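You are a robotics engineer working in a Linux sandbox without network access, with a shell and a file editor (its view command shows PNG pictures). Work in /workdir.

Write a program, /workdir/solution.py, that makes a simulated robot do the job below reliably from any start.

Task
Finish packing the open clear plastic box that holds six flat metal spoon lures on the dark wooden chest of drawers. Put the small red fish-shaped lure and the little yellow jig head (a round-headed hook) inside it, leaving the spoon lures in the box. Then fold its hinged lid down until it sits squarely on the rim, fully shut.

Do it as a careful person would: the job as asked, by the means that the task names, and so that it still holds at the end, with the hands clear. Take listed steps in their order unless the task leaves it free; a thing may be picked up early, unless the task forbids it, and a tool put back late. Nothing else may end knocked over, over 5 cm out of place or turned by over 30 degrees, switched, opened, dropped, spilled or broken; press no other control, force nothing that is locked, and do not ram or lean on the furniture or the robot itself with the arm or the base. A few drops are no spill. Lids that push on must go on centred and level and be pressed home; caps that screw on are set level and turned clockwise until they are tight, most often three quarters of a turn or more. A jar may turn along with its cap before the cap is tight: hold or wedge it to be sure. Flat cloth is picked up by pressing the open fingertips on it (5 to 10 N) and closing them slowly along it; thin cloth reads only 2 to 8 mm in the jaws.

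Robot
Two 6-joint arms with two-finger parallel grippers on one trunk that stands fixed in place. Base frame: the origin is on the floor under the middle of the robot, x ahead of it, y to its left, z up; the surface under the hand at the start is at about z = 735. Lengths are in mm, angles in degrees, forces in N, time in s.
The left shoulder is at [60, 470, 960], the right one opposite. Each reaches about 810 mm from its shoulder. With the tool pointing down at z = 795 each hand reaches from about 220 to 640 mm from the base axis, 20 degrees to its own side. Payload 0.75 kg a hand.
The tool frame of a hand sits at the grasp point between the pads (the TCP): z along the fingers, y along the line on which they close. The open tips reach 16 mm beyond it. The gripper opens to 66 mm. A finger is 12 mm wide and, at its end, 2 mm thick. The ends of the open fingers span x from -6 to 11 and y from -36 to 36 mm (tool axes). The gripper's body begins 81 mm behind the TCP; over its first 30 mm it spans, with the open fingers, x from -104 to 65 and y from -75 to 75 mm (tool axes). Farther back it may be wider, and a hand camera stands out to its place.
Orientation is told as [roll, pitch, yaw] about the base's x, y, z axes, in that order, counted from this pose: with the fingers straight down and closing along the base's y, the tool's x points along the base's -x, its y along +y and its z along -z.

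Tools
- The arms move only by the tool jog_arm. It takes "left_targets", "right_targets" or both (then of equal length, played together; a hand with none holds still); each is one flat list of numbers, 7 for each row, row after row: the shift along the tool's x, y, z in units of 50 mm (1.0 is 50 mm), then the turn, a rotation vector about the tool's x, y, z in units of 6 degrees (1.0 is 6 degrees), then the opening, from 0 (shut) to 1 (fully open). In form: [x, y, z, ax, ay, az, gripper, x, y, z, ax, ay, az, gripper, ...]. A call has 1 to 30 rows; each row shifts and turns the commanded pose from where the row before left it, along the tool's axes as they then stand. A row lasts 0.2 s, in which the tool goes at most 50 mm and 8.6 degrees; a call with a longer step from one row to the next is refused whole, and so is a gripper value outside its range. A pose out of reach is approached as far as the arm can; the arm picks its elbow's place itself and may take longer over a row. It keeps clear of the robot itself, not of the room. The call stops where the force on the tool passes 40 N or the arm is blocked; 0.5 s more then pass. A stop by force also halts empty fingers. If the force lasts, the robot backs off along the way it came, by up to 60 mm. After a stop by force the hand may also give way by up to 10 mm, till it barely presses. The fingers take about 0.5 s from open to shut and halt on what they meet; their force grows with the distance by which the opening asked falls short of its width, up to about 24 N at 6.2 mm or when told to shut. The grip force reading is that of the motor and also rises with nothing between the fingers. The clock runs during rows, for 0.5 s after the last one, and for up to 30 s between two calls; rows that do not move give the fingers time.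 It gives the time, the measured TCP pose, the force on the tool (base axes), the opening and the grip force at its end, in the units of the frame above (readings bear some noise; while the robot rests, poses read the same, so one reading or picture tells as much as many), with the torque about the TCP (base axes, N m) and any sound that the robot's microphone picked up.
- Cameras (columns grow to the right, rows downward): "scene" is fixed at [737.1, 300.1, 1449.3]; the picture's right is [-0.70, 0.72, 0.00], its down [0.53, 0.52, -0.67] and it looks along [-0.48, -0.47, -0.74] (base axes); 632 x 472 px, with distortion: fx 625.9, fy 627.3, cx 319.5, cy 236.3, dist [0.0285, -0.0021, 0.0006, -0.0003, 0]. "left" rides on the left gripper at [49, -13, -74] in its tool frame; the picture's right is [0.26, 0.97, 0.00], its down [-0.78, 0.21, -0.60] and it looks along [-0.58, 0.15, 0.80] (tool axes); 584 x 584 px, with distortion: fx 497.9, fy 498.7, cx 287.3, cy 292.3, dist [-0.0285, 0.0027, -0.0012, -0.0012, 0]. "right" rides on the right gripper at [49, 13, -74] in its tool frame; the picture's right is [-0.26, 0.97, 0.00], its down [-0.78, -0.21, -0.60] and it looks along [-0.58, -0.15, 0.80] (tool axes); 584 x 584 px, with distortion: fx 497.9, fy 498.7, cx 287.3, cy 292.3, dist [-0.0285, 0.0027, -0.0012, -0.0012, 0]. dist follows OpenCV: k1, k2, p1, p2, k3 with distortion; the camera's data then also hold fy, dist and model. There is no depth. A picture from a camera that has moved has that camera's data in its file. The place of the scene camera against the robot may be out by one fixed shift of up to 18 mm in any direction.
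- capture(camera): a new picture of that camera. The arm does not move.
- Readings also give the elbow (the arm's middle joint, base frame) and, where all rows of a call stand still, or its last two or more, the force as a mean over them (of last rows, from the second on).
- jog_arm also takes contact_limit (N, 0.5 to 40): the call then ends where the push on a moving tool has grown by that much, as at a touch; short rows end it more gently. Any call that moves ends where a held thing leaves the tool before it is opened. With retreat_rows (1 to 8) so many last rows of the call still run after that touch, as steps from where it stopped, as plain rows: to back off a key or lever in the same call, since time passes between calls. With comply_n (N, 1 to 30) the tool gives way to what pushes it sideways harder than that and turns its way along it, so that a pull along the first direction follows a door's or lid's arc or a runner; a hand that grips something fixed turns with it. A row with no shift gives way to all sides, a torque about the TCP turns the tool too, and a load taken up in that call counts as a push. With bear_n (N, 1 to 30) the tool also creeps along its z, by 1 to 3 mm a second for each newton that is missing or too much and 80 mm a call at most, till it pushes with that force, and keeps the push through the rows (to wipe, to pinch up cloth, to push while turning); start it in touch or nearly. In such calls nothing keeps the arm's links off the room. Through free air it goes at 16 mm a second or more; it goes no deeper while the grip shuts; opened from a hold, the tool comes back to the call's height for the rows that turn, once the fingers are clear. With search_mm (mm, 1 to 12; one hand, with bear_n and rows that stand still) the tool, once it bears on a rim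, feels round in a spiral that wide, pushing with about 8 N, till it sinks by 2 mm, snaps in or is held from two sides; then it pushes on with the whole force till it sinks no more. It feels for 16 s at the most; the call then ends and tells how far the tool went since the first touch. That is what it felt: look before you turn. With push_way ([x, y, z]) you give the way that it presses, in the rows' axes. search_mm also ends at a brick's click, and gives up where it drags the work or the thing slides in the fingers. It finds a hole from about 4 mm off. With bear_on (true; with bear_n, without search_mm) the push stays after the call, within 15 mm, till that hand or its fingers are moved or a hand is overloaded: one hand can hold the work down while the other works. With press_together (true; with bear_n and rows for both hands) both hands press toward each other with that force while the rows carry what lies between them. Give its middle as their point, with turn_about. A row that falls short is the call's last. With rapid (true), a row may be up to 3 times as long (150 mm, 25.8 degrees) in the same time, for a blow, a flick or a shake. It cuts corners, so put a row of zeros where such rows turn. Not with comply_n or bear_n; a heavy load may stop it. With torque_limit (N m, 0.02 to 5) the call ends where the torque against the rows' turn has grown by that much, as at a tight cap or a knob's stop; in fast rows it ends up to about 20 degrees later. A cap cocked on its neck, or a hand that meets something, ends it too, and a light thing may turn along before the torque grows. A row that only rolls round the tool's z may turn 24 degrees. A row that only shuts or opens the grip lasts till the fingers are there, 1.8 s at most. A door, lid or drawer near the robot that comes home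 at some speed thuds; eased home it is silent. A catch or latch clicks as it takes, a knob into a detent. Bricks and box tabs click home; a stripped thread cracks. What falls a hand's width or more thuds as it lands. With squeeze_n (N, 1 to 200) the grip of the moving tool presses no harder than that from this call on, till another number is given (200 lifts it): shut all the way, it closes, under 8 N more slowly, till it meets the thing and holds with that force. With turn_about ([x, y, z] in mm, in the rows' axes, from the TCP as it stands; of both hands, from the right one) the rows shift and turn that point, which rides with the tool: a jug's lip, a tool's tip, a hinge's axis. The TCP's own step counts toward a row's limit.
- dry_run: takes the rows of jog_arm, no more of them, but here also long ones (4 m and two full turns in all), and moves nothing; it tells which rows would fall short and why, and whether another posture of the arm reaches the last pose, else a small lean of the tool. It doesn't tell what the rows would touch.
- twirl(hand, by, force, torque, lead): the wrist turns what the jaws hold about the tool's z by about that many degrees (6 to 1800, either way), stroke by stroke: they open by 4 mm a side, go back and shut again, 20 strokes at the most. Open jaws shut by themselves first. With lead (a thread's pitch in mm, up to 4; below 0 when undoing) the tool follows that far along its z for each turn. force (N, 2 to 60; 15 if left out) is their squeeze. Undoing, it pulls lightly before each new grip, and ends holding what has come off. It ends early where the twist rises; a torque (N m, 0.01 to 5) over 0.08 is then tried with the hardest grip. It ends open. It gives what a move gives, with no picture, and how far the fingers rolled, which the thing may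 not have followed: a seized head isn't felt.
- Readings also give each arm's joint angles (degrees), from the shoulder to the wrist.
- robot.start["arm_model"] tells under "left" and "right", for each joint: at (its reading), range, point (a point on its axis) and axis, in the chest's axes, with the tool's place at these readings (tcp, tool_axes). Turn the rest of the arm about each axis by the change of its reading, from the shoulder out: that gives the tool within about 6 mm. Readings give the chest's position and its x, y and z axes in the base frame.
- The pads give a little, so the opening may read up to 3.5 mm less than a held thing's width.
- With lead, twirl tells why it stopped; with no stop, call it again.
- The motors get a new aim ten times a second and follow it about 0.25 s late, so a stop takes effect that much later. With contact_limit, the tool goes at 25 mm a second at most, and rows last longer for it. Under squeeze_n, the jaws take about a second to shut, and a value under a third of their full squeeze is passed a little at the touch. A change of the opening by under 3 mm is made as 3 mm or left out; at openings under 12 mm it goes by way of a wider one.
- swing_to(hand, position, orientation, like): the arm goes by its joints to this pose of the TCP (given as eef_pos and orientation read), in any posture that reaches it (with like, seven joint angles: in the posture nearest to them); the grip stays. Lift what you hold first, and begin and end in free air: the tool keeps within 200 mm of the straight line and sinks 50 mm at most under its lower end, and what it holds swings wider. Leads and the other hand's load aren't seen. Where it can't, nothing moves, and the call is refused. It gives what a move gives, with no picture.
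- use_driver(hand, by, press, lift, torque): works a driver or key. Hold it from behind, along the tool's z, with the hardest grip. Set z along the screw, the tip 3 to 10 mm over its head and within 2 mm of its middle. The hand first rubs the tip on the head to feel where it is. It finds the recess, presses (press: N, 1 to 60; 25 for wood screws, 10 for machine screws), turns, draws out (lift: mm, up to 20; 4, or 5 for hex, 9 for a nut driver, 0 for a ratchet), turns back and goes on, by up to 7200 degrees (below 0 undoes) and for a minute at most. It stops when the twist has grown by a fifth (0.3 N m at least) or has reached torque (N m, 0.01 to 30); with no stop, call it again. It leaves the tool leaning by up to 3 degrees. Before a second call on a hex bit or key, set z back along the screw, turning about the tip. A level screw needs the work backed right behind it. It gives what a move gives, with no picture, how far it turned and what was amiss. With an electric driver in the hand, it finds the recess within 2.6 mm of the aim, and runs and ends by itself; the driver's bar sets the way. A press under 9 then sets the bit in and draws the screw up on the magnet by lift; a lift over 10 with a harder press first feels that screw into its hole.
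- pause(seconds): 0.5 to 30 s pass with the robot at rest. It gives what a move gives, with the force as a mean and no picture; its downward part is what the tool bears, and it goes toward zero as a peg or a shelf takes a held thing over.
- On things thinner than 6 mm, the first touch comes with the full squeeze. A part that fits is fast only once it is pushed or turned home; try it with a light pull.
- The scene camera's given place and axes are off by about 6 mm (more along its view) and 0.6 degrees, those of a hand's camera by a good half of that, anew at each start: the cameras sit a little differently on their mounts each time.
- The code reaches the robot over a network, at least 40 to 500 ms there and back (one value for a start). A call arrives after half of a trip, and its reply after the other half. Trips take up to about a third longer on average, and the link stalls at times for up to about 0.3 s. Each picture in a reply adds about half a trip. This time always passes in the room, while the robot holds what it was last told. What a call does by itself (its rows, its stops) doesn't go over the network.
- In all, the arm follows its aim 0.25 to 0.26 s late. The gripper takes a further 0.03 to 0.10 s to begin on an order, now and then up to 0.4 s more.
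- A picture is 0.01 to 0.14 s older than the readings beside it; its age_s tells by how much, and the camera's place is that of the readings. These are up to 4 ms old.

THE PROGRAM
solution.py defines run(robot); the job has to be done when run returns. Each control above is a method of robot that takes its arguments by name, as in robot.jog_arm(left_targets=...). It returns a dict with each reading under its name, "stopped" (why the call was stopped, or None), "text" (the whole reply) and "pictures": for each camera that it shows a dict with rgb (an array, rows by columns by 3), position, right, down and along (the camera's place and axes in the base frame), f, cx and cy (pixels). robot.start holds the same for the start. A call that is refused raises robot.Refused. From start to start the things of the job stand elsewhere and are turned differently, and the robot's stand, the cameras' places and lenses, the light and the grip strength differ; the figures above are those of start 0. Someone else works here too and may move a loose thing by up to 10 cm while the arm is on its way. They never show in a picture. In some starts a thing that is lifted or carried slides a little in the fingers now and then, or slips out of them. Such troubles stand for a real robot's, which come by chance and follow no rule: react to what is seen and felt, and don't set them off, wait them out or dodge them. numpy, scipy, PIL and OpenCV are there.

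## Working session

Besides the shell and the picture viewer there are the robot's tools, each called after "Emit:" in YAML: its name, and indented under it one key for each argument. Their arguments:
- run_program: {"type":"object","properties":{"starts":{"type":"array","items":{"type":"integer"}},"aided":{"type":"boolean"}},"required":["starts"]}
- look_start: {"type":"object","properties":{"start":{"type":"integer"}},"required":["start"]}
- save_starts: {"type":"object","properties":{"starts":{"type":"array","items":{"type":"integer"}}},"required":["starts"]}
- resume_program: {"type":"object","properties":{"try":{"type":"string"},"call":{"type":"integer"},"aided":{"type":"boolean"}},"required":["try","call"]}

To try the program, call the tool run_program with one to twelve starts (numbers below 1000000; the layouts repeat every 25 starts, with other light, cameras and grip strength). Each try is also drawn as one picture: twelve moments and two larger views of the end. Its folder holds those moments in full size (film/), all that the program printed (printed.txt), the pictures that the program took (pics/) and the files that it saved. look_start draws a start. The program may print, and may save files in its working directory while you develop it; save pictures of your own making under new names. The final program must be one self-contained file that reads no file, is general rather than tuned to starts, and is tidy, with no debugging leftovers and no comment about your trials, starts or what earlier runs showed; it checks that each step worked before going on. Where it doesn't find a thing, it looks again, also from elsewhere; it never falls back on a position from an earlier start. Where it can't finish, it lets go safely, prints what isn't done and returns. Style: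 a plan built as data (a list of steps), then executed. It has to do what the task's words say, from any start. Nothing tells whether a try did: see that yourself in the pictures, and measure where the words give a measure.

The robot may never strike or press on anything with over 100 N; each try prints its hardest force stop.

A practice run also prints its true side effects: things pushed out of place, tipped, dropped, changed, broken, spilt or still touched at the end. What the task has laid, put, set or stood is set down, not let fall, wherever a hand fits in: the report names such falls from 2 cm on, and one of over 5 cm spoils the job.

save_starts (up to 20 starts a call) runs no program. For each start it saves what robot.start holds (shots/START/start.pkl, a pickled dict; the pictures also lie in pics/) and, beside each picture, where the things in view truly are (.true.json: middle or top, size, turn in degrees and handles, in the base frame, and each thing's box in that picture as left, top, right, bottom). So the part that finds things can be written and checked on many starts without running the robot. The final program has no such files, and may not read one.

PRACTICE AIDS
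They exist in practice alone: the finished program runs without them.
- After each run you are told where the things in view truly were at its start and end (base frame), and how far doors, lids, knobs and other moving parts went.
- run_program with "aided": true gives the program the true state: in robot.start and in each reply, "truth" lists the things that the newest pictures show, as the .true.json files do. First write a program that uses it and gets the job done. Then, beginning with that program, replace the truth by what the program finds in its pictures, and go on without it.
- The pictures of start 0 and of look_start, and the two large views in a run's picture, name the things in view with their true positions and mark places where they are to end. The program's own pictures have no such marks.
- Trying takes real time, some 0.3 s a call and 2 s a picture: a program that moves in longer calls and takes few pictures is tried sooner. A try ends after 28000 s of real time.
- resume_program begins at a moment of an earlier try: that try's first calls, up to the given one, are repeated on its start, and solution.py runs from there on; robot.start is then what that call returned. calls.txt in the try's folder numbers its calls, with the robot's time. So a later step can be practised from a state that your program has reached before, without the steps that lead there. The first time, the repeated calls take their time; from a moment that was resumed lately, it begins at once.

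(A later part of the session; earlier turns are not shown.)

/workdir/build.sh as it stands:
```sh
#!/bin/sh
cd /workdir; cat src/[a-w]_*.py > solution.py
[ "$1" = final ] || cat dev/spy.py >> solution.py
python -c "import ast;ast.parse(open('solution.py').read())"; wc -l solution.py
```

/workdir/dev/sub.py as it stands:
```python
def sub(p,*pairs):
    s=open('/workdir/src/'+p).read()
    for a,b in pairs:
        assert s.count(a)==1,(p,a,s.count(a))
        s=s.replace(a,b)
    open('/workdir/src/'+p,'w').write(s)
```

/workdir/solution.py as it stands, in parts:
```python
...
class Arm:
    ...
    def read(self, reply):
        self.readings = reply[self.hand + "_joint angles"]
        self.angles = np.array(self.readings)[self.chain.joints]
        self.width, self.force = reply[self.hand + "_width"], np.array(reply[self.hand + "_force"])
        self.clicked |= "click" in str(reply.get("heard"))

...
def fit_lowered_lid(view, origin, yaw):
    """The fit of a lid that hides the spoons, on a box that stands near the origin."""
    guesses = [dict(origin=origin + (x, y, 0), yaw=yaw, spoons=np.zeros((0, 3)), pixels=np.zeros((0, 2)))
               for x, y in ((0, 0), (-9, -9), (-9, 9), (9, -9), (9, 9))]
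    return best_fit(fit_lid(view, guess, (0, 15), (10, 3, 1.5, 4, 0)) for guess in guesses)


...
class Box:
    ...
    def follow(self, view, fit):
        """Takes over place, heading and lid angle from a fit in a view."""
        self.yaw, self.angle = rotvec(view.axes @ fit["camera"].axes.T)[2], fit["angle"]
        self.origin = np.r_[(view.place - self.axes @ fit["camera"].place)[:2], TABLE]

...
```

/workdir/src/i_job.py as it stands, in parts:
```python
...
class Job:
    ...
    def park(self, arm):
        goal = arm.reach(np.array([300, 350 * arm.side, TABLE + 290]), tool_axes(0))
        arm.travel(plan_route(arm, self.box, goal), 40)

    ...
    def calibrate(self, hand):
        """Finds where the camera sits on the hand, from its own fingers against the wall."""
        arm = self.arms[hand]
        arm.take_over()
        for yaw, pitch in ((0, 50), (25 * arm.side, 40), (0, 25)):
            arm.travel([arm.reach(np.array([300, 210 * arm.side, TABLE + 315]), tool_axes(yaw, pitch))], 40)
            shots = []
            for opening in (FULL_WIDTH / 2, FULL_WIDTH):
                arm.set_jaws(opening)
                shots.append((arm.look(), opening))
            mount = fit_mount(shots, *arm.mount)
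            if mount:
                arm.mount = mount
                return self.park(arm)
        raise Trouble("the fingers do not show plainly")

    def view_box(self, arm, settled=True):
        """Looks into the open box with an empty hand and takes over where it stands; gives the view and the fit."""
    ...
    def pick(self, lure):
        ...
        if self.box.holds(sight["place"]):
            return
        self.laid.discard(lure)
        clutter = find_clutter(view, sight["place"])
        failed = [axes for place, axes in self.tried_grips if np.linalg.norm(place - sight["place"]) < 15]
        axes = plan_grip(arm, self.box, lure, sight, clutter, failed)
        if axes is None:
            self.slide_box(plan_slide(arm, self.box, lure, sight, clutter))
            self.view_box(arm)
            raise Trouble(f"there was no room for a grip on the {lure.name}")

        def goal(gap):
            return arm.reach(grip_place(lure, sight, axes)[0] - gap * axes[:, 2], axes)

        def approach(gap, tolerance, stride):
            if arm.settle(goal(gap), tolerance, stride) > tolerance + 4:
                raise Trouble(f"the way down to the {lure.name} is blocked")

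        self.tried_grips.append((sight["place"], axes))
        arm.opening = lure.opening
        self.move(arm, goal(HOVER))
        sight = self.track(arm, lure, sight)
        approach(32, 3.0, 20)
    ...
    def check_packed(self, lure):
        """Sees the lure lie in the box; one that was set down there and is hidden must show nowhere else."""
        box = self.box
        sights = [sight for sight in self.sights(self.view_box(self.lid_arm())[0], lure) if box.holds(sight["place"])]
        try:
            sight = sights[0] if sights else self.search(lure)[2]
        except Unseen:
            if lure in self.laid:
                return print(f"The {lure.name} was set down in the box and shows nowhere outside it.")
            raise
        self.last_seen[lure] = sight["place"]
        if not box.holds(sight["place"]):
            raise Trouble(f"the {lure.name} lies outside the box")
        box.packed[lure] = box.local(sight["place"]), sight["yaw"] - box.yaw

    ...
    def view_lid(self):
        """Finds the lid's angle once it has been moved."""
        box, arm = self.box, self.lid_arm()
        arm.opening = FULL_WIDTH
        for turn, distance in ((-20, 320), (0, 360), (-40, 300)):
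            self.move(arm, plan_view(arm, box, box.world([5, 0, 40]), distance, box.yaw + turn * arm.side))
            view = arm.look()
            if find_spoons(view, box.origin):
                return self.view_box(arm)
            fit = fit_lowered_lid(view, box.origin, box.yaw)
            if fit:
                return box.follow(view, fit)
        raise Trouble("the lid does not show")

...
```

View /workdir/view/a.jpg

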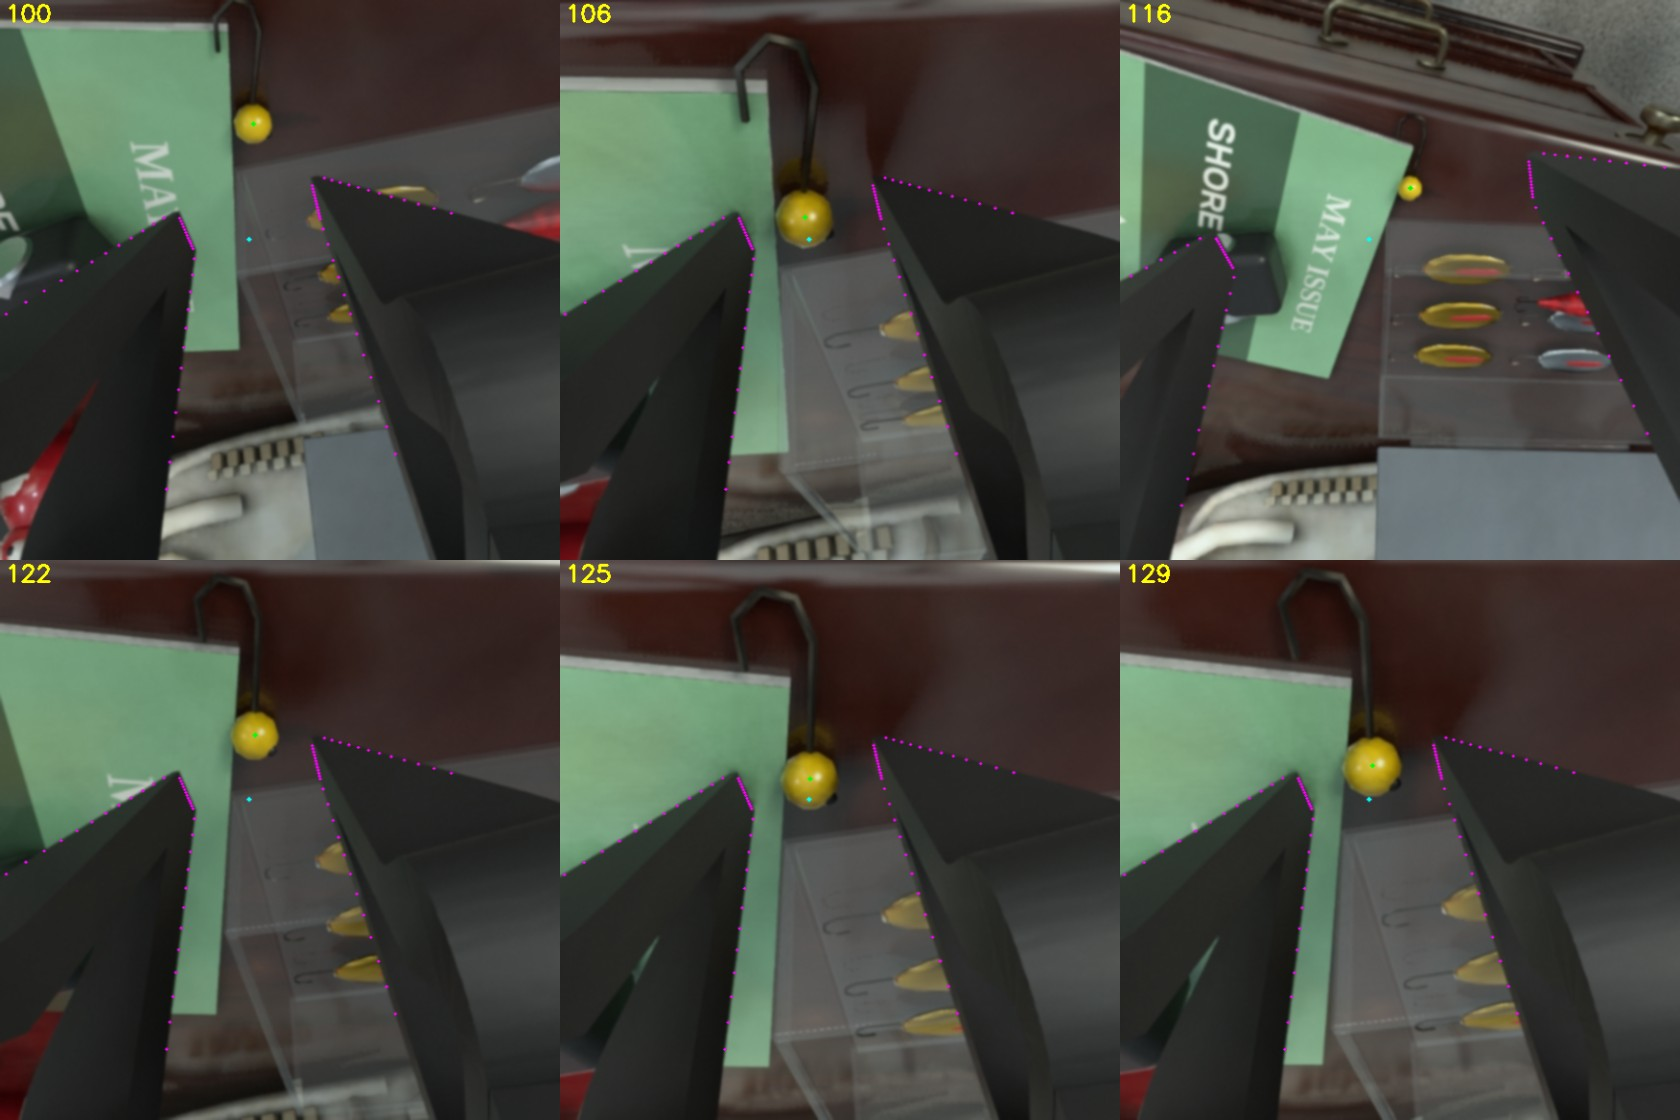

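```bash
cd /workdir; cat > /tmp/e.py <<'EOF'
exec(open('dev/sub.py').read())
sub('i_job.py',
("""                arm.mount = mount
                return self.park(arm)
""","""                arm.mount = mount
                self.park(arm)
                return
"""),
("""            if lure in self.laid:
                return print(f"The {lure.name} was set down in the box and shows nowhere outside it.")
            raise
""","""            if lure not in self.laid:
                raise
            print(f"The {lure.name} was set down in the box and shows nowhere outside it.")
            return
"""),
("""                return self.view_box(arm)
            fit = fit_lowered_lid(view, box.origin, box.yaw)
            if fit:
                return box.follow(view, fit)
""","""                self.view_box(arm)
                return
            fit = fit_lowered_lid(view, box.origin, box.yaw)
            if fit:
                box.follow(view, fit)
                return
"""))
EOF
python /tmp/e.py; ./build.sh final; awk 'length>120' solution.py; grep -n -i "truth\|pickle\|open(\|spy\|drop(" solution.py; python -m pyflakes solution.py 2>/dev/null; tail -12 solution.py; md5sum solution.py
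```

```text
1457 solution.py
894:def last_drop(place, axes, load, tips):
1311:        drop = last_drop(place, axes, arm.load, fingers(lure.release))
            print(f"Trying to {aim}: {trouble}.")
    return False


def run(robot):
    job = Job(robot)
    undone = list(itertools.dropwhile(lambda step: attempt(job, *step), PLAN))
    undone += [step for step in ENDING if not attempt(job, *step)]
    if undone:
        print("Not done:", "; ".join(aim for aim, _, _ in undone))
    else:
        print("Done: both lures are in the box and its lid is shut.")
7730e92174aece8a3369884d2ff08458  solution.py
```

Emit:
run_program:
  starts: [300,301,302,303,304,305,306,307,308,309,310,311]
  aided: false

```text
start 300: the program ran to its end; ended at 163 s after 88 calls; force stops 0; side effects: none; picture: runs/023_start300/film.png
truly, at the start (base frame, mm): red crankbait middle [444.0, 38.0, 744.0], turned -15.0 degrees; clear lure box top [485.0, -90.0, 738.0], turned -80.0 degrees; yellow jig head middle [414.0, -236.0, 744.0], turned -132.0 degrees; clear lure box lid middle [561.0, -77.0, 853.0], turned to 100.0 degrees (shut 0.0, open 110.0); line counter middle [480.0, -270.0, 754.0], turned 20.0 degrees; fishing magazine middle [470.0, -305.0, 737.0], turned -3.0 degrees; lip balm middle [523.0, -344.0, 747.0], turned -114.0 degrees; yellow cap middle [451.0, -512.0, 774.0], turned -62.0 degrees; gold spoon lure middle [458.0, -136.0, 741.0], turned -80.0 degrees; gold spoon lure middle [492.0, -129.0, 741.0], turned -77.0 degrees; silver spoon lure middle [443.0, -57.0, 741.0], turned -79.0 degrees; gold spoon lure middle [526.0, -123.0, 741.0], turned -81.0 degrees; clear lure box middle [485.0, -90.0, 760.0], turned -80.0 degrees; silver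 spoon lure middle [478.0, -50.0, 741.0], turned -81.0 degrees; red owl figurine middle [700.0, -350.0, 782.0], turned -55.0 degrees; knots book middle [693.0, -480.0, 797.0], turned 84.0 degrees
truly, at the end (base frame, mm): red crankbait middle [502.0, -62.0, 747.0], turned -67.0 degrees; clear lure box top [485.0, -88.0, 738.0], turned -80.0 degrees; clear lure box lid middle [483.0, -88.0, 787.0], turned to -0.0 degrees (shut 0.0, open 110.0); line counter middle [482.0, -271.0, 754.0], turned 19.0 degrees; fishing magazine middle [472.0, -306.0, 737.0], turned -4.0 degrees; yellow cap middle [451.0, -512.0, 774.0], turned -62.0 degrees; lip balm middle [525.0, -346.0, 747.0], turned -115.0 degrees; gold spoon lure middle [458.0, -134.0, 741.0], turned -80.0 degrees; gold spoon lure middle [492.0, -128.0, 741.0], turned -77.0 degrees; clear lure box middle [485.0, -88.0, 760.0], turned -80.0 degrees; gold spoon lure middle [526.0, -122.0, 741.0], turned -82.0 degrees; silver spoon lure middle [444.0, -56.0, 741.0], turned -79.0 degrees; silver spoon lure middle [477.0, -49.0, 741.0], turned -81.0 degrees
truly, parts that move: clear lure box lid turns from 0 (shut) to 110 (open) degrees: 100 at the start, -0 to 100 on the way, -0 at the end; top chest drawer slides from 0 (shut) to 285 (open) mm: 0 at the start, 0 to 0 on the way, 0 at the end; black spinning reel crank turns from 0 (shut) to 360 (open) degrees: 0.5 at the start, 0.5 to 0.5 on the way, 0.5 at the end; camping lantern power button slides from 0 (shut) to 3 (open) mm: -0 at the start, -0 to -0 on the way, -0 at the end
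Done: both lures are in the box and its lid is shut.

start 301: the program ran to its end; ended at 166 s after 96 calls; force stops 0; side effects: none; picture: runs/023_start301/film.png
truly, at the start (base frame, mm): red crankbait middle [361.0, 60.0, 744.0], turned 19.0 degrees; clear lure box top [385.0, -90.0, 738.0], turned -80.0 degrees; yellow jig head middle [313.0, -225.0, 744.0], turned -109.0 degrees; clear lure box lid middle [461.0, -77.0, 853.0], turned to 100.0 degrees (shut 0.0, open 110.0); silver spoon lure middle [378.0, -50.0, 741.0], turned -81.0 degrees; silver spoon lure middle [343.0, -57.0, 741.0], turned -79.0 degrees; silver spoon lure middle [413.0, -44.0, 741.0], turned -83.0 degrees; split shot tin lid middle [510.0, 65.0, 761.0], turned 0.0 degrees; clear lure box middle [385.0, -90.0, 760.0], turned -80.0 degrees; line counter middle [380.0, -270.0, 754.0], turned 20.0 degrees; camping lantern power button middle [561.0, 23.0, 791.0], slid to -0.0 (shut 0.0, open 3.0); split shot tin middle [510.0, 65.0, 750.0], turned 0.0 degrees; gold spoon lure middle [358.0, -136.0, 741.0], turned -80.0 degrees; camping lantern middle [600.0, 45.0, 836.0], turned -60.0 degrees; gold spoon lure middle [392.0, -129.0, 741.0], turned -77.0 degrees; gold spoon lure middle [426.0, -123.0, 741.0], turned -81.0 degrees
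truly, at the end (base frame, mm): red crankbait middle [363.0, -59.0, 749.0], turned -76.0 degrees; clear lure box lid middle [383.0, -90.0, 787.0], turned to -0.0 degrees (shut 0.0, open 110.0); line counter middle [381.0, -271.0, 754.0], turned 20.0 degrees; fishing magazine middle [371.0, -306.0, 737.0], turned -3.0 degrees; yellow cap middle [351.0, -512.0, 774.0], turned -62.0 degrees; lip balm middle [425.0, -346.0, 747.0], turned -115.0 degrees; gold spoon lure middle [358.0, -136.0, 741.0], turned -80.0 degrees; gold spoon lure middle [392.0, -129.0, 741.0], turned -77.0 degrees; gold spoon lure middle [426.0, -123.0, 741.0], turned -81.0 degrees; clear lure box middle [385.0, -90.0, 760.0], turned -80.0 degrees; red owl figurine middle [600.0, -350.0, 782.0], turned -55.0 degrees; knots book middle [593.0, -480.0, 797.0], turned 84.0 degrees; pond life book middle [589.0, -480.0, 776.0], turned 88.0 degrees; silver spoon lure middle [343.0, -57.0, 741.0], turned -79.0 degrees; wild game book middle [585.0, -480.0, 749.0], turned 92.0 degrees; boar skull middle [619.0, -197.0, 822.0], turned -62.0 degrees
truly, parts that move: clear lure box lid turns from 0 (shut) to 110 (open) degrees: 100 at the start, -0 to 100 on the way, -0 at the end; camping lantern power button slides from 0 (shut) to 3 (open) mm: -0 at the start, -0 to -0 on the way, -0 at the end; top chest drawer slides from 0 (shut) to 285 (open) mm: 0 at the start, 0 to 0 on the way, 0 at the end; black spinning reel crank turns from 0 (shut) to 360 (open) degrees: 0.5 at the start, 0.5 to 0.5 on the way, 0.5 at the end
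Trying to put the red lure into the box: the red lure is out of sight.
Done: both lures are in the box and its lid is shut.

start 302: the program ran to its end; ended at 175 s after 83 calls; force stops 0; side effects: none; picture: runs/023_start302/film.png
truly, at the start (base frame, mm): red crankbait middle [444.0, 76.0, 744.0], turned -44.0 degrees; clear lure box top [485.0, -90.0, 738.0], turned -80.0 degrees; yellow jig head middle [408.0, -345.0, 744.0], turned 49.0 degrees; clear lure box lid middle [561.0, -77.0, 853.0], turned to 100.0 degrees (shut 0.0, open 110.0); silver spoon lure middle [443.0, -57.0, 741.0], turned -79.0 degrees; silver spoon lure middle [478.0, -50.0, 741.0], turned -81.0 degrees; clear lure box middle [485.0, -90.0, 760.0], turned -80.0 degrees; gold spoon lure middle [458.0, -136.0, 741.0], turned -80.0 degrees; silver spoon lure middle [513.0, -44.0, 741.0], turned -83.0 degrees; gold spoon lure middle [492.0, -129.0, 741.0], turned -77.0 degrees; gold spoon lure middle [526.0, -123.0, 741.0], turned -81.0 degrees; line counter middle [480.0, -270.0, 754.0], turned 20.0 degrees
truly, at the end (base frame, mm): red crankbait middle [464.0, -67.0, 747.0], turned -84.0 degrees; clear lure box top [485.0, -90.0, 738.0], turned -80.0 degrees; clear lure box lid middle [483.0, -90.0, 787.0], turned to -0.0 degrees (shut 0.0, open 110.0); line counter middle [482.0, -270.0, 754.0], turned 21.0 degrees; fishing magazine middle [472.0, -306.0, 737.0], turned -2.0 degrees; yellow cap middle [451.0, -512.0, 774.0], turned -62.0 degrees; lip balm middle [526.0, -344.0, 747.0], turned -113.0 degrees; gold spoon lure middle [458.0, -135.0, 741.0], turned -80.0 degrees; gold spoon lure middle [492.0, -129.0, 741.0], turned -77.0 degrees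; clear lure box middle [485.0, -90.0, 760.0], turned -80.0 degrees; gold spoon lure middle [526.0, -123.0, 741.0], turned -82.0 degrees; silver spoon lure middle [442.0, -57.0, 741.0], turned -81.0 degrees; silver spoon lure middle [479.0, -50.0, 741.0], turned -80.0 degrees
truly, parts that move: clear lure box lid turns from 0 (shut) to 110 (open) degrees: 100 at the start, 0 to 100 on the way, -0 at the end; camping lantern power button slides from 0 (shut) to 3 (open) mm: -0 at the start, -0 to -0 on the way, -0 at the end; top chest drawer slides from 0 (shut) to 285 (open) mm: 0 at the start, 0 to 0 on the way, 0 at the end; black spinning reel crank turns from 0 (shut) to 360 (open) degrees: 0.5 at the start, 0.5 to 0.5 on the way, 0.5 at the end
Done: both lures are in the box and its lid is shut.

start 303: the program ran to its end; ended at 165 s after 97 calls; force stops 0; side effects: none; picture: runs/023_start303/film.png
truly, at the start (base frame, mm): red crankbait middle [404.0, 53.0, 744.0], turned 5.0 degrees; clear lure box top [385.0, -90.0, 738.0], turned -80.0 degrees; yellow jig head middle [313.0, -278.0, 744.0], turned -123.0 degrees; clear lure box lid middle [461.0, -77.0, 853.0], turned to 100.0 degrees (shut 0.0, open 110.0); silver spoon lure middle [378.0, -50.0, 741.0], turned -81.0 degrees; silver spoon lure middle [343.0, -57.0, 741.0], turned -79.0 degrees; silver spoon lure middle [413.0, -44.0, 741.0], turned -83.0 degrees; clear lure box middle [385.0, -90.0, 760.0], turned -80.0 degrees; split shot tin lid middle [510.0, 65.0, 761.0], turned 0.0 degrees; camping lantern power button middle [561.0, 23.0, 791.0], slid to -0.0 (shut 0.0, open 3.0); split shot tin middle [510.0, 65.0, 750.0], turned 0.0 degrees; gold spoon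 lure middle [392.0, -129.0, 741.0], turned -77.0 degrees; gold spoon lure middle [358.0, -136.0, 741.0], turned -80.0 degrees; gold spoon lure middle [426.0, -123.0, 741.0], turned -81.0 degrees; camping lantern middle [600.0, 45.0, 836.0], turned -60.0 degrees; line counter middle [380.0, -270.0, 754.0], turned 20.0 degrees
truly, at the end (base frame, mm): red crankbait middle [362.0, -59.0, 749.0], turned -77.0 degrees; clear lure box lid middle [383.0, -88.0, 787.0], turned to -0.0 degrees (shut 0.0, open 110.0); line counter middle [383.0, -271.0, 754.0], turned 20.0 degrees; fishing magazine middle [373.0, -306.0, 737.0], turned -3.0 degrees; lip balm middle [426.0, -345.0, 747.0], turned -115.0 degrees; yellow cap middle [351.0, -512.0, 774.0], turned -62.0 degrees; gold spoon lure middle [358.0, -135.0, 741.0], turned -80.0 degrees; gold spoon lure middle [392.0, -128.0, 741.0], turned -77.0 degrees; gold spoon lure middle [426.0, -122.0, 741.0], turned -82.0 degrees; clear lure box middle [385.0, -88.0, 760.0], turned -80.0 degrees; red owl figurine middle [600.0, -350.0, 782.0], turned -55.0 degrees; knots book middle [593.0, -480.0, 797.0], turned 84.0 degrees; silver spoon lure middle [343.0, -56.0, 741.0], turned -79.0 degrees; pond life book middle [589.0, -480.0, 776.0], turned 88.0 degrees; silver spoon lure middle [378.0, -49.0, 741.0], turned -81.0 degrees; boar skull middle [619.0, -197.0, 822.0], turned -62.0 degrees
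truly, parts that move: clear lure box lid turns from 0 (shut) to 110 (open) degrees: 100 at the start, -0 to 100 on the way, -0 at the end; camping lantern power button slides from 0 (shut) to 3 (open) mm: -0 at the start, -0 to -0 on the way, -0 at the end; top chest drawer slides from 0 (shut) to 285 (open) mm: 0 at the start, 0 to 0 on the way, 0 at the end; black spinning reel crank turns from 0 (shut) to 360 (open) degrees: 0.5 at the start, 0.5 to 0.5 on the way, 0.5 at the end
Done: both lures are in the box and its lid is shut.

start 304: the program ran to its end; ended at 178 s after 85 calls; force stops 0; side effects: none; picture: runs/023_start304/film.png
truly, at the start (base frame, mm): red crankbait middle [505.0, 84.0, 744.0], turned 32.0 degrees; clear lure box top [485.0, -90.0, 738.0], turned -80.0 degrees; yellow jig head middle [404.0, -283.0, 744.0], turned 112.0 degrees; clear lure box lid middle [561.0, -77.0, 853.0], turned to 100.0 degrees (shut 0.0, open 110.0); silver spoon lure middle [443.0, -57.0, 741.0], turned -79.0 degrees; silver spoon lure middle [478.0, -50.0, 741.0], turned -81.0 degrees; silver spoon lure middle [513.0, -44.0, 741.0], turned -83.0 degrees; clear lure box middle [485.0, -90.0, 760.0], turned -80.0 degrees; split shot tin lid middle [610.0, 65.0, 761.0], turned 0.0 degrees; gold spoon lure middle [458.0, -136.0, 741.0], turned -80.0 degrees; line counter middle [480.0, -270.0, 754.0], turned 20.0 degrees; split shot tin middle [610.0, 65.0, 750.0], turned 0.0 degrees; gold spoon lure middle [492.0, -129.0, 741.0], turned -77.0 degrees; fishing magazine middle [470.0, -305.0, 737.0], turned -3.0 degrees; camping lantern power button middle [661.0, 23.0, 791.0], slid to -0.0 (shut 0.0, open 3.0); gold spoon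 lure middle [526.0, -123.0, 741.0], turned -81.0 degrees
truly, at the end (base frame, mm): red crankbait middle [463.0, -61.0, 749.0], turned -74.0 degrees; clear lure box top [485.0, -90.0, 738.0], turned -80.0 degrees; clear lure box lid middle [483.0, -91.0, 787.0], turned to -0.0 degrees (shut 0.0, open 110.0); line counter middle [482.0, -269.0, 754.0], turned 20.0 degrees; yellow cap middle [451.0, -512.0, 774.0], turned -62.0 degrees; fishing magazine middle [473.0, -304.0, 737.0], turned -3.0 degrees; lip balm middle [525.0, -344.0, 747.0], turned -115.0 degrees; gold spoon lure middle [458.0, -136.0, 741.0], turned -80.0 degrees; gold spoon lure middle [492.0, -129.0, 741.0], turned -77.0 degrees; clear lure box middle [485.0, -90.0, 760.0], turned -80.0 degrees; gold spoon lure middle [526.0, -123.0, 741.0], turned -82.0 degrees; silver spoon lure middle [443.0, -57.0, 741.0], turned -79.0 degrees; silver spoon lure middle [478.0, -50.0, 741.0], turned -81.0 degrees
truly, parts that move: clear lure box lid turns from 0 (shut) to 110 (open) degrees: 100 at the start, -0 to 100 on the way, -0 at the end; camping lantern power button slides from 0 (shut) to 3 (open) mm: -0 at the start, -0 to -0 on the way, -0 at the end; black spinning reel crank turns from 0 (shut) to 360 (open) degrees: 0.5 at the start, 0.5 to 0.5 on the way, 0.5 at the end; top chest drawer slides from 0 (shut) to 285 (open) mm: 0 at the start, 0 to 0 on the way, 0 at the end
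Done: both lures are in the box and its lid is shut.

start 305: the program ran to its end; ended at 203 s after 89 calls; force stops 0; side effects: none; picture: runs/023_start305/film.png
truly, at the start (base frame, mm): red crankbait middle [430.0, 71.0, 744.0], turned -14.0 degrees; clear lure box top [435.0, -90.0, 738.0], turned -80.0 degrees; yellow jig head middle [369.0, -301.0, 744.0], turned 98.0 degrees; clear lure box lid middle [511.0, -77.0, 853.0], turned to 100.0 degrees (shut 0.0, open 110.0); line counter middle [430.0, -270.0, 754.0], turned 20.0 degrees; fishing magazine middle [420.0, -305.0, 737.0], turned -3.0 degrees; gold spoon lure middle [408.0, -136.0, 741.0], turned -80.0 degrees; lip balm middle [473.0, -344.0, 747.0], turned -114.0 degrees; gold spoon lure middle [442.0, -129.0, 741.0], turned -77.0 degrees; clear lure box middle [435.0, -90.0, 760.0], turned -80.0 degrees; silver spoon lure middle [393.0, -57.0, 741.0], turned -79.0 degrees; gold spoon lure middle [476.0, -123.0, 741.0], turned -81.0 degrees; silver spoon lure middle [428.0, -50.0, 741.0], turned -81.0 degrees; silver spoon lure middle [463.0, -44.0, 741.0], turned -83.0 degrees; yellow cap middle [401.0, -512.0, 774.0], turned -62.0 degrees; split shot tin lid middle [560.0, 65.0, 761.0], turned 0.0 degrees
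truly, at the end (base frame, mm): red crankbait middle [412.0, -57.0, 747.0], turned -66.0 degrees; clear lure box top [437.0, -88.0, 738.0], turned -80.0 degrees; clear lure box lid middle [435.0, -88.0, 787.0], turned to -0.0 degrees (shut 0.0, open 110.0); line counter middle [429.0, -270.0, 754.0], turned 19.0 degrees; fishing magazine middle [419.0, -305.0, 737.0], turned -4.0 degrees; yellow cap middle [401.0, -512.0, 774.0], turned -62.0 degrees; lip balm middle [472.0, -345.0, 747.0], turned -115.0 degrees; gold spoon lure middle [409.0, -134.0, 741.0], turned -80.0 degrees; clear lure box middle [437.0, -88.0, 760.0], turned -80.0 degrees; silver spoon lure middle [392.0, -56.0, 741.0], turned -73.0 degrees; red owl figurine middle [650.0, -350.0, 782.0], turned -55.0 degrees; knots book middle [643.0, -480.0, 797.0], turned 84.0 degrees; silver spoon lure middle [430.0, -48.0, 741.0], turned -82.0 degrees; pond life book middle [639.0, -480.0, 776.0], turned 88.0 degrees; wild game book middle [635.0, -480.0, 749.0], turned 92.0 degrees; silver spoon lure middle [464.0, -42.0, 741.0], turned -83.0 degrees
truly, parts that move: clear lure box lid turns from 0 (shut) to 110 (open) degrees: 100 at the start, -0 to 100 on the way, -0 at the end; camping lantern power button slides from 0 (shut) to 3 (open) mm: -0 at the start, -0 to -0 on the way, -0 at the end; top chest drawer slides from 0 (shut) to 285 (open) mm: 0 at the start, 0 to 0 on the way, 0 at the end; black spinning reel crank turns from 0 (shut) to 360 (open) degrees: 0.5 at the start, 0.5 to 0.5 on the way, 0.5 at the end
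Trying to put the jig head into the box: the jig head is not where it was.
Done: both lures are in the box and its lid is shut.

start 306: the program ran to its end; ended at 189 s after 90 calls; force stops 0; side effects: none; picture: runs/023_start306/film.png
truly, at the start (base frame, mm): red crankbait middle [352.0, 18.0, 744.0], turned 41.0 degrees; clear lure box top [435.0, -140.0, 738.0], turned -80.0 degrees; yellow jig head middle [365.0, -331.0, 744.0], turned 168.0 degrees; clear lure box lid middle [511.0, -127.0, 853.0], turned to 100.0 degrees (shut 0.0, open 110.0); line counter middle [430.0, -320.0, 754.0], turned 20.0 degrees; gold spoon lure middle [408.0, -186.0, 741.0], turned -80.0 degrees; silver spoon lure middle [393.0, -107.0, 741.0], turned -79.0 degrees; clear lure box middle [435.0, -140.0, 760.0], turned -80.0 degrees; gold spoon lure middle [442.0, -179.0, 741.0], turned -77.0 degrees; silver spoon lure middle [428.0, -100.0, 741.0], turned -81.0 degrees; fishing magazine middle [420.0, -355.0, 737.0], turned -3.0 degrees; silver spoon lure middle [463.0, -94.0, 741.0], turned -83.0 degrees; gold spoon lure middle [476.0, -173.0, 741.0], turned -81.0 degrees; lip balm middle [473.0, -394.0, 747.0], turned -114.0 degrees; split shot tin lid middle [560.0, 15.0, 761.0], turned 0.0 degrees; split shot tin middle [560.0, 15.0, 750.0], turned 0.0 degrees
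truly, at the end (base frame, mm): red crankbait middle [410.0, -109.0, 749.0], turned -90.0 degrees; clear lure box lid middle [433.0, -141.0, 787.0], turned to -0.0 degrees (shut 0.0, open 110.0); line counter middle [430.0, -320.0, 754.0], turned 20.0 degrees; fishing magazine middle [420.0, -356.0, 737.0], turned -3.0 degrees; lip balm middle [474.0, -395.0, 747.0], turned -114.0 degrees; gold spoon lure middle [408.0, -186.0, 741.0], turned -80.0 degrees; yellow cap middle [401.0, -562.0, 774.0], turned -62.0 degrees; clear lure box middle [435.0, -140.0, 760.0], turned -80.0 degrees; gold spoon lure middle [476.0, -173.0, 741.0], turned -82.0 degrees; silver spoon lure middle [394.0, -107.0, 741.0], turned -79.0 degrees; silver spoon lure middle [429.0, -100.0, 741.0], turned -82.0 degrees; silver spoon lure middle [463.0, -94.0, 741.0], turned -83.0 degrees; red owl figurine middle [650.0, -400.0, 782.0], turned -55.0 degrees; boar skull middle [669.0, -247.0, 822.0], turned -62.0 degrees; knots book middle [643.0, -530.0, 797.0], turned 84.0 degrees
truly, parts that move: clear lure box lid turns from 0 (shut) to 110 (open) degrees: 100 at the start, -0 to 100 on the way, -0 at the end; camping lantern power button slides from 0 (shut) to 3 (open) mm: -0 at the start, -0 to -0 on the way, -0 at the end; top chest drawer slides from 0 (shut) to 285 (open) mm: 0 at the start, 0 to 0 on the way, 0 at the end; black spinning reel crank turns from 0 (shut) to 360 (open) degrees: 0.5 at the start, 0.5 to 0.5 on the way, 0.5 at the end
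Trying to put the red lure into the box: the red lure is out of sight.
Done: both lures are in the box and its lid is shut.

start 307: the program ran to its end; ended at 216 s after 102 calls; force stops 1, the hardest at 40 N; side effects: none; picture: runs/023_start307/film.png
truly, at the start (base frame, mm): red crankbait middle [429.0, 102.0, 744.0], turned 13.0 degrees; clear lure box top [435.0, -90.0, 738.0], turned -80.0 degrees; yellow jig head middle [379.0, -353.0, 744.0], turned -60.0 degrees; clear lure box lid middle [511.0, -77.0, 853.0], turned to 100.0 degrees (shut 0.0, open 110.0); silver spoon lure middle [393.0, -57.0, 741.0], turned -79.0 degrees; silver spoon lure middle [428.0, -50.0, 741.0], turned -81.0 degrees; clear lure box middle [435.0, -90.0, 760.0], turned -80.0 degrees; silver spoon lure middle [463.0, -44.0, 741.0], turned -83.0 degrees; gold spoon lure middle [408.0, -136.0, 741.0], turned -80.0 degrees; line counter middle [430.0, -270.0, 754.0], turned 20.0 degrees; gold spoon lure middle [442.0, -129.0, 741.0], turned -77.0 degrees; split shot tin lid middle [560.0, 65.0, 761.0], turned 0.0 degrees; fishing magazine middle [420.0, -305.0, 737.0], turned -3.0 degrees; gold spoon lure middle [476.0, -123.0, 741.0], turned -81.0 degrees; split shot tin middle [560.0, 65.0, 750.0], turned 0.0 degrees; camping lantern power button middle [611.0, 23.0, 791.0], slid to -0.0 (shut 0.0, open 3.0)
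truly, at the end (base frame, mm): red crankbait middle [412.0, -59.0, 747.0], turned -75.0 degrees; clear lure box lid middle [433.0, -90.0, 787.0], turned to -0.0 degrees (shut 0.0, open 110.0); line counter middle [433.0, -270.0, 754.0], turned 21.0 degrees; fishing magazine middle [424.0, -305.0, 737.0], turned -2.0 degrees; yellow cap middle [401.0, -512.0, 774.0], turned -62.0 degrees; lip balm middle [482.0, -342.0, 747.0], turned 88.0 degrees; gold spoon lure middle [408.0, -136.0, 741.0], turned -80.0 degrees; gold spoon lure middle [442.0, -129.0, 741.0], turned -77.0 degrees; clear lure box middle [435.0, -90.0, 760.0], turned -80.0 degrees; gold spoon lure middle [476.0, -123.0, 741.0], turned -81.0 degrees; silver spoon lure middle [393.0, -57.0, 741.0], turned -79.0 degrees; red owl figurine middle [650.0, -350.0, 782.0], turned -55.0 degrees; knots book middle [643.0, -480.0, 797.0], turned 84.0 degrees; silver spoon lure middle [428.0, -51.0, 741.0], turned -81.0 degrees; pond life book middle [639.0, -480.0, 776.0], turned 88.0 degrees; silver spoon lure middle [463.0, -44.0, 741.0], turned -83.0 degrees
truly, parts that move: clear lure box lid turns from 0 (shut) to 110 (open) degrees: 100 at the start, -0 to 100 on the way, -0 at the end; camping lantern power button slides from 0 (shut) to 3 (open) mm: -0 at the start, -0 to -0 on the way, -0 at the end; top chest drawer slides from 0 (shut) to 285 (open) mm: 0 at the start, 0 to 0 on the way, 0 at the end; black spinning reel crank turns from 0 (shut) to 360 (open) degrees: 0.5 at the start, 0.5 to 0.5 on the way, 0.5 at the end
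Trying to put the jig head into the box: the jig head is out of sight.
Trying to put the jig head into the box: the right arm stopped: stopped in row 5 (right hand): the force on the tool passed its limit at 40 N (the readings are from after the stop); the commanded pose is now the measured one.
Done: both lures are in the box and its lid is shut.

start 308: the program ran to its end; ended at 177 s after 90 calls; force stops 0; side effects: none; picture: runs/023_start308/film.png
truly, at the start (base frame, mm): red crankbait middle [422.0, 65.0, 744.0], turned 133.0 degrees; clear lure box top [435.0, -90.0, 738.0], turned -80.0 degrees; yellow jig head middle [354.0, -297.0, 744.0], turned -94.0 degrees; clear lure box lid middle [511.0, -77.0, 853.0], turned to 100.0 degrees (shut 0.0, open 110.0); silver spoon lure middle [393.0, -57.0, 741.0], turned -79.0 degrees; silver spoon lure middle [428.0, -50.0, 741.0], turned -81.0 degrees; silver spoon lure middle [463.0, -44.0, 741.0], turned -83.0 degrees; clear lure box middle [435.0, -90.0, 760.0], turned -80.0 degrees; split shot tin lid middle [560.0, 65.0, 761.0], turned 0.0 degrees; split shot tin middle [560.0, 65.0, 750.0], turned 0.0 degrees; camping lantern power button middle [611.0, 23.0, 791.0], slid to -0.0 (shut 0.0, open 3.0); gold spoon lure middle [408.0, -136.0, 741.0], turned -80.0 degrees; gold spoon lure middle [442.0, -129.0, 741.0], turned -77.0 degrees; line counter middle [430.0, -270.0, 754.0], turned 20.0 degrees; gold spoon lure middle [476.0, -123.0, 741.0], turned -81.0 degrees; camping lantern middle [650.0, 45.0, 836.0], turned -60.0 degrees
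truly, at the end (base frame, mm): red crankbait middle [414.0, -62.0, 747.0], turned -76.0 degrees; clear lure box top [435.0, -90.0, 738.0], turned -80.0 degrees; clear lure box lid middle [433.0, -90.0, 787.0], turned to -0.0 degrees (shut 0.0, open 110.0); line counter middle [430.0, -270.0, 754.0], turned 20.0 degrees; fishing magazine middle [420.0, -305.0, 737.0], turned -3.0 degrees; yellow cap middle [401.0, -512.0, 774.0], turned -62.0 degrees; lip balm middle [474.0, -344.0, 747.0], turned -114.0 degrees; gold spoon lure middle [408.0, -135.0, 741.0], turned -80.0 degrees; gold spoon lure middle [442.0, -129.0, 741.0], turned -77.0 degrees; clear lure box middle [435.0, -90.0, 760.0], turned -80.0 degrees; gold spoon lure middle [476.0, -123.0, 741.0], turned -82.0 degrees; silver spoon lure middle [392.0, -56.0, 741.0], turned -78.0 degrees; silver spoon lure middle [428.0, -49.0, 741.0], turned -80.0 degrees; red owl figurine middle [650.0, -350.0, 782.0], turned -55.0 degrees; knots book middle [643.0, -480.0, 797.0], turned 84.0 degrees; pond life book middle [639.0, -480.0, 776.0], turned 88.0 degrees
truly, parts that move: clear lure box lid turns from 0 (shut) to 110 (open) degrees: 100 at the start, -0 to 100 on the way, -0 at the end; camping lantern power button slides from 0 (shut) to 3 (open) mm: -0 at the start, -0 to -0 on the way, -0 at the end; top chest drawer slides from 0 (shut) to 285 (open) mm: 0 at the start, 0 to 0 on the way, 0 at the end; black spinning reel crank turns from 0 (shut) to 360 (open) degrees: 0.5 at the start, 0.5 to 0.5 on the way, 0.5 at the end
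Trying to put the red lure into the box: the red lure is out of sight.
Done: both lures are in the box and its lid is shut.

start 309: the program ran to its end; ended at 164 s after 90 calls; force stops 0; side effects: none; picture: runs/023_start309/film.png
truly, at the start (base frame, mm): red crankbait middle [412.0, 66.0, 744.0], turned 166.0 degrees; clear lure box top [435.0, -90.0, 738.0], turned -80.0 degrees; yellow jig head middle [386.0, -234.0, 744.0], turned 0.0 degrees; clear lure box lid middle [511.0, -77.0, 853.0], turned to 100.0 degrees (shut 0.0, open 110.0); line counter middle [430.0, -270.0, 754.0], turned 20.0 degrees; fishing magazine middle [420.0, -305.0, 737.0], turned -3.0 degrees; gold spoon lure middle [408.0, -136.0, 741.0], turned -80.0 degrees; gold spoon lure middle [442.0, -129.0, 741.0], turned -77.0 degrees; lip balm middle [473.0, -344.0, 747.0], turned -114.0 degrees; clear lure box middle [435.0, -90.0, 760.0], turned -80.0 degrees; silver spoon lure middle [393.0, -57.0, 741.0], turned -79.0 degrees; gold spoon lure middle [476.0, -123.0, 741.0], turned -81.0 degrees; silver spoon lure middle [428.0, -50.0, 741.0], turned -81.0 degrees; silver spoon lure middle [463.0, -44.0, 741.0], turned -83.0 degrees; yellow cap middle [401.0, -512.0, 774.0], turned -62.0 degrees; boar skull middle [669.0, -197.0, 822.0], turned -62.0 degrees
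truly, at the end (base frame, mm): red crankbait middle [411.0, -63.0, 747.0], turned -82.0 degrees; clear lure box lid middle [433.0, -90.0, 787.0], turned to -0.0 degrees (shut 0.0, open 110.0); line counter middle [431.0, -269.0, 754.0], turned 19.0 degrees; yellow cap middle [401.0, -512.0, 774.0], turned -62.0 degrees; fishing magazine middle [420.0, -303.0, 737.0], turned -4.0 degrees; lip balm middle [473.0, -343.0, 747.0], turned -115.0 degrees; gold spoon lure middle [408.0, -136.0, 741.0], turned -80.0 degrees; clear lure box middle [435.0, -90.0, 760.0], turned -80.0 degrees; silver spoon lure middle [390.0, -58.0, 741.0], turned -85.0 degrees; red owl figurine middle [650.0, -350.0, 782.0], turned -55.0 degrees; knots book middle [643.0, -480.0, 797.0], turned 84.0 degrees; silver spoon lure middle [431.0, -50.0, 741.0], turned -81.0 degrees; pond life book middle [639.0, -480.0, 776.0], turned 88.0 degrees; silver spoon lure middle [463.0, -44.0, 741.0], turned -83.0 degrees; wild game book middle [635.0, -480.0, 749.0], turned 92.0 degrees
truly, parts that move: clear lure box lid turns from 0 (shut) to 110 (open) degrees: 100 at the start, -0 to 100 on the way, -0 at the end; camping lantern power button slides from 0 (shut) to 3 (open) mm: -0 at the start, -0 to -0 on the way, -0 at the end; top chest drawer slides from 0 (shut) to 285 (open) mm: 0 at the start, 0 to 0 on the way, 0 at the end; black spinning reel crank turns from 0 (shut) to 360 (open) degrees: 0.5 at the start, 0.5 to 0.5 on the way, 0.5 at the end
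Done: both lures are in the box and its lid is shut.

start 310: the program ran to its end; ended at 170 s after 83 calls; force stops 0; side effects: none; picture: runs/023_start310/film.png
truly, at the start (base frame, mm): red crankbait middle [448.0, 108.0, 744.0], turned 87.0 degrees; clear lure box top [435.0, -90.0, 738.0], turned -80.0 degrees; yellow jig head middle [376.0, -353.0, 744.0], turned -64.0 degrees; clear lure box lid middle [511.0, -77.0, 853.0], turned to 100.0 degrees (shut 0.0, open 110.0); silver spoon lure middle [393.0, -57.0, 741.0], turned -79.0 degrees; silver spoon lure middle [428.0, -50.0, 741.0], turned -81.0 degrees; clear lure box middle [435.0, -90.0, 760.0], turned -80.0 degrees; line counter middle [430.0, -270.0, 754.0], turned 20.0 degrees; silver spoon lure middle [463.0, -44.0, 741.0], turned -83.0 degrees; fishing magazine middle [420.0, -305.0, 737.0], turned -3.0 degrees; gold spoon lure middle [408.0, -136.0, 741.0], turned -80.0 degrees; gold spoon lure middle [442.0, -129.0, 741.0], turned -77.0 degrees; lip balm middle [473.0, -344.0, 747.0], turned -114.0 degrees; split shot tin lid middle [560.0, 65.0, 761.0], turned 0.0 degrees; gold spoon lure middle [476.0, -123.0, 741.0], turned -81.0 degrees; yellow cap middle [401.0, -512.0, 774.0], turned -62.0 degrees
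truly, at the end (base frame, mm): red crankbait middle [413.0, -58.0, 747.0], turned -77.0 degrees; clear lure box top [436.0, -88.0, 738.0], turned -80.0 degrees; clear lure box lid middle [434.0, -89.0, 787.0], turned to -0.0 degrees (shut 0.0, open 110.0); line counter middle [430.0, -270.0, 754.0], turned 20.0 degrees; fishing magazine middle [420.0, -305.0, 737.0], turned -3.0 degrees; yellow cap middle [401.0, -512.0, 774.0], turned -62.0 degrees; lip balm middle [473.0, -344.0, 747.0], turned -114.0 degrees; gold spoon lure middle [409.0, -134.0, 741.0], turned -80.0 degrees; gold spoon lure middle [442.0, -128.0, 741.0], turned -77.0 degrees; clear lure box middle [436.0, -88.0, 760.0], turned -80.0 degrees; silver spoon lure middle [393.0, -55.0, 741.0], turned -79.0 degrees; red owl figurine middle [650.0, -350.0, 782.0], turned -55.0 degrees; silver spoon lure middle [433.0, -49.0, 741.0], turned -83.0 degrees; knots book middle [643.0, -480.0, 797.0], turned 84.0 degrees; pond life book middle [639.0, -480.0, 776.0], turned 88.0 degrees; silver spoon lure middle [464.0, -43.0, 741.0], turned -83.0 degrees
truly, parts that move: clear lure box lid turns from 0 (shut) to 110 (open) degrees: 100 at the start, -0 to 100 on the way, -0 at the end; camping lantern power button slides from 0 (shut) to 3 (open) mm: -0 at the start, -0 to -0 on the way, -0 at the end; top chest drawer slides from 0 (shut) to 285 (open) mm: 0 at the start, 0 to 0 on the way, 0 at the end; black spinning reel crank turns from 0 (shut) to 360 (open) degrees: 0.5 at the start, 0.5 to 0.5 on the way, 0.5 at the end
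Done: both lures are in the box and its lid is shut.

start 311: the program ran to its end; ended at 208 s after 87 calls; force stops 0; side effects: none; picture: runs/023_start311/film.png
truly, at the start (base frame, mm): red crankbait middle [342.0, 86.0, 744.0], turned -71.0 degrees; clear lure box top [385.0, -90.0, 738.0], turned -80.0 degrees; yellow jig head middle [357.0, -357.0, 744.0], turned 82.0 degrees; clear lure box lid middle [461.0, -77.0, 853.0], turned to 100.0 degrees (shut 0.0, open 110.0); silver spoon lure middle [343.0, -57.0, 741.0], turned -79.0 degrees; silver spoon lure middle [378.0, -50.0, 741.0], turned -81.0 degrees; clear lure box middle [385.0, -90.0, 760.0], turned -80.0 degrees; silver spoon lure middle [413.0, -44.0, 741.0], turned -83.0 degrees; gold spoon lure middle [358.0, -136.0, 741.0], turned -80.0 degrees; gold spoon lure middle [392.0, -129.0, 741.0], turned -77.0 degrees; gold spoon lure middle [426.0, -123.0, 741.0], turned -81.0 degrees; split shot tin lid middle [510.0, 65.0, 761.0], turned 0.0 degrees; line counter middle [380.0, -270.0, 754.0], turned 20.0 degrees; lip balm middle [423.0, -344.0, 747.0], turned -114.0 degrees; camping lantern power button middle [561.0, 23.0, 791.0], slid to -0.0 (shut 0.0, open 3.0); split shot tin middle [510.0, 65.0, 750.0], turned 0.0 degrees
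truly, at the end (base frame, mm): red crankbait middle [363.0, -57.0, 749.0], turned -81.0 degrees; clear lure box top [385.0, -90.0, 738.0], turned -80.0 degrees; clear lure box lid middle [383.0, -90.0, 787.0], turned to -0.0 degrees (shut 0.0, open 110.0); line counter middle [379.0, -270.0, 754.0], turned 19.0 degrees; fishing magazine middle [368.0, -304.0, 737.0], turned -4.0 degrees; yellow cap middle [351.0, -512.0, 774.0], turned -62.0 degrees; lip balm middle [421.0, -344.0, 747.0], turned -115.0 degrees; red owl figurine middle [600.0, -350.0, 782.0], turned -55.0 degrees; knots book middle [593.0, -480.0, 797.0], turned 84.0 degrees; clear lure box middle [385.0, -90.0, 760.0], turned -80.0 degrees; pond life book middle [589.0, -480.0, 776.0], turned 88.0 degrees; wild game book middle [585.0, -480.0, 749.0], turned 92.0 degrees; silver spoon lure middle [344.0, -57.0, 741.0], turned -79.0 degrees; boar skull middle [619.0, -197.0, 822.0], turned -62.0 degrees; silver spoon lure middle [379.0, -50.0, 741.0], turned -81.0 degrees; turkey feather middle [715.0, -423.0, 889.0], turned 130.0 degrees
truly, parts that move: clear lure box lid turns from 0 (shut) to 110 (open) degrees: 100 at the start, -0 to 100 on the way, -0 at the end; camping lantern power button slides from 0 (shut) to 3 (open) mm: -0 at the start, -0 to -0 on the way, -0 at the end; top chest drawer slides from 0 (shut) to 285 (open) mm: 0 at the start, 0 to 0 on the way, 0 at the end; black spinning reel crank turns from 0 (shut) to 360 (open) degrees: 0.5 at the start, 0.5 to 0.5 on the way, 0.5 at the end
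Trying to put the red lure into the box: the red lure is out of sight.
Done: both lures are in the box and its lid is shut.
```

```bash
cd /workdir; md5sum solution.py runs/023_start300/solution.py; ls runs/023_start307/pics | tail -12; tail -22 runs/023_start307/calls.txt | cut -c1-160; ls runs/023_start307/film
```

```text
7730e92174aece8a3369884d2ff08458  solution.py
7730e92174aece8a3369884d2ff08458  runs/023_start300/solution.py
090_right.json
090_right.png
093_right.json
093_right.png
101_right.json
101_right.png
112_right.json
112_right.png
117_right.json
117_right.png
124_right.json
124_right.png
81 167.9 s capture
82 169.7 s jog_arm
83 170.9 s jog_arm
84 173.1 s jog_arm
85 174.2 s jog_arm
86 176.4 s jog_arm
87 178.1 s jog_arm
88 180.3 s jog_arm
89 186.9 s jog_arm
90 187.2 s capture
91 190.6 s jog_arm
92 197.4 s jog_arm
93 200.7 s jog_arm
94 201.0 s capture
95 202.7 s jog_arm
96 204.5 s jog_arm
97 205.7 s jog_arm
98 207.9 s jog_arm
99 210.5 s jog_arm
100 210.8 s capture
101 212.8 s jog_arm
102 215.6 s jog_arm
00_0s.png
01_19s.png
02_25s.png
03_44s.png
04_56s.png
05_83s.png
06_89s.png
07_122s.png
08_138s.png
09_167s.png
10_187s.png
11_216s.png
```

```bash
cd /workdir; cat > dev/ends.py <<'EOF'
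import sys,glob,cv2,numpy as np
ims=[]
for run in sorted(glob.glob(f'/workdir/runs/{sys.argv[1]}_start*')):
    P=sorted(glob.glob(run+'/pics/*.png'))
    a,b=(cv2.imread(P[k]) for k in (-3,-1))
    a=cv2.resize(a[20:400,100:480],(290,290),interpolation=cv2.INTER_AREA); b=cv2.resize(b[20:420,90:490],(290,290),interpolation=cv2.INTER_AREA)
    im=np.hstack([a,b]); cv2.putText(im,run.split('start')[-1],(5,22),0,0.8,(0,255,255),2); ims.append(im)
while len(ims)%3: ims.append(np.zeros_like(ims[0]))
cv2.imwrite('/workdir/view/a.jpg',np.vstack([np.hstack(ims[i:i+3]) for i in range(0,len(ims),3)]),[1,92])
EOF
python dev/ends.py 023
```

```text
(no output)
```

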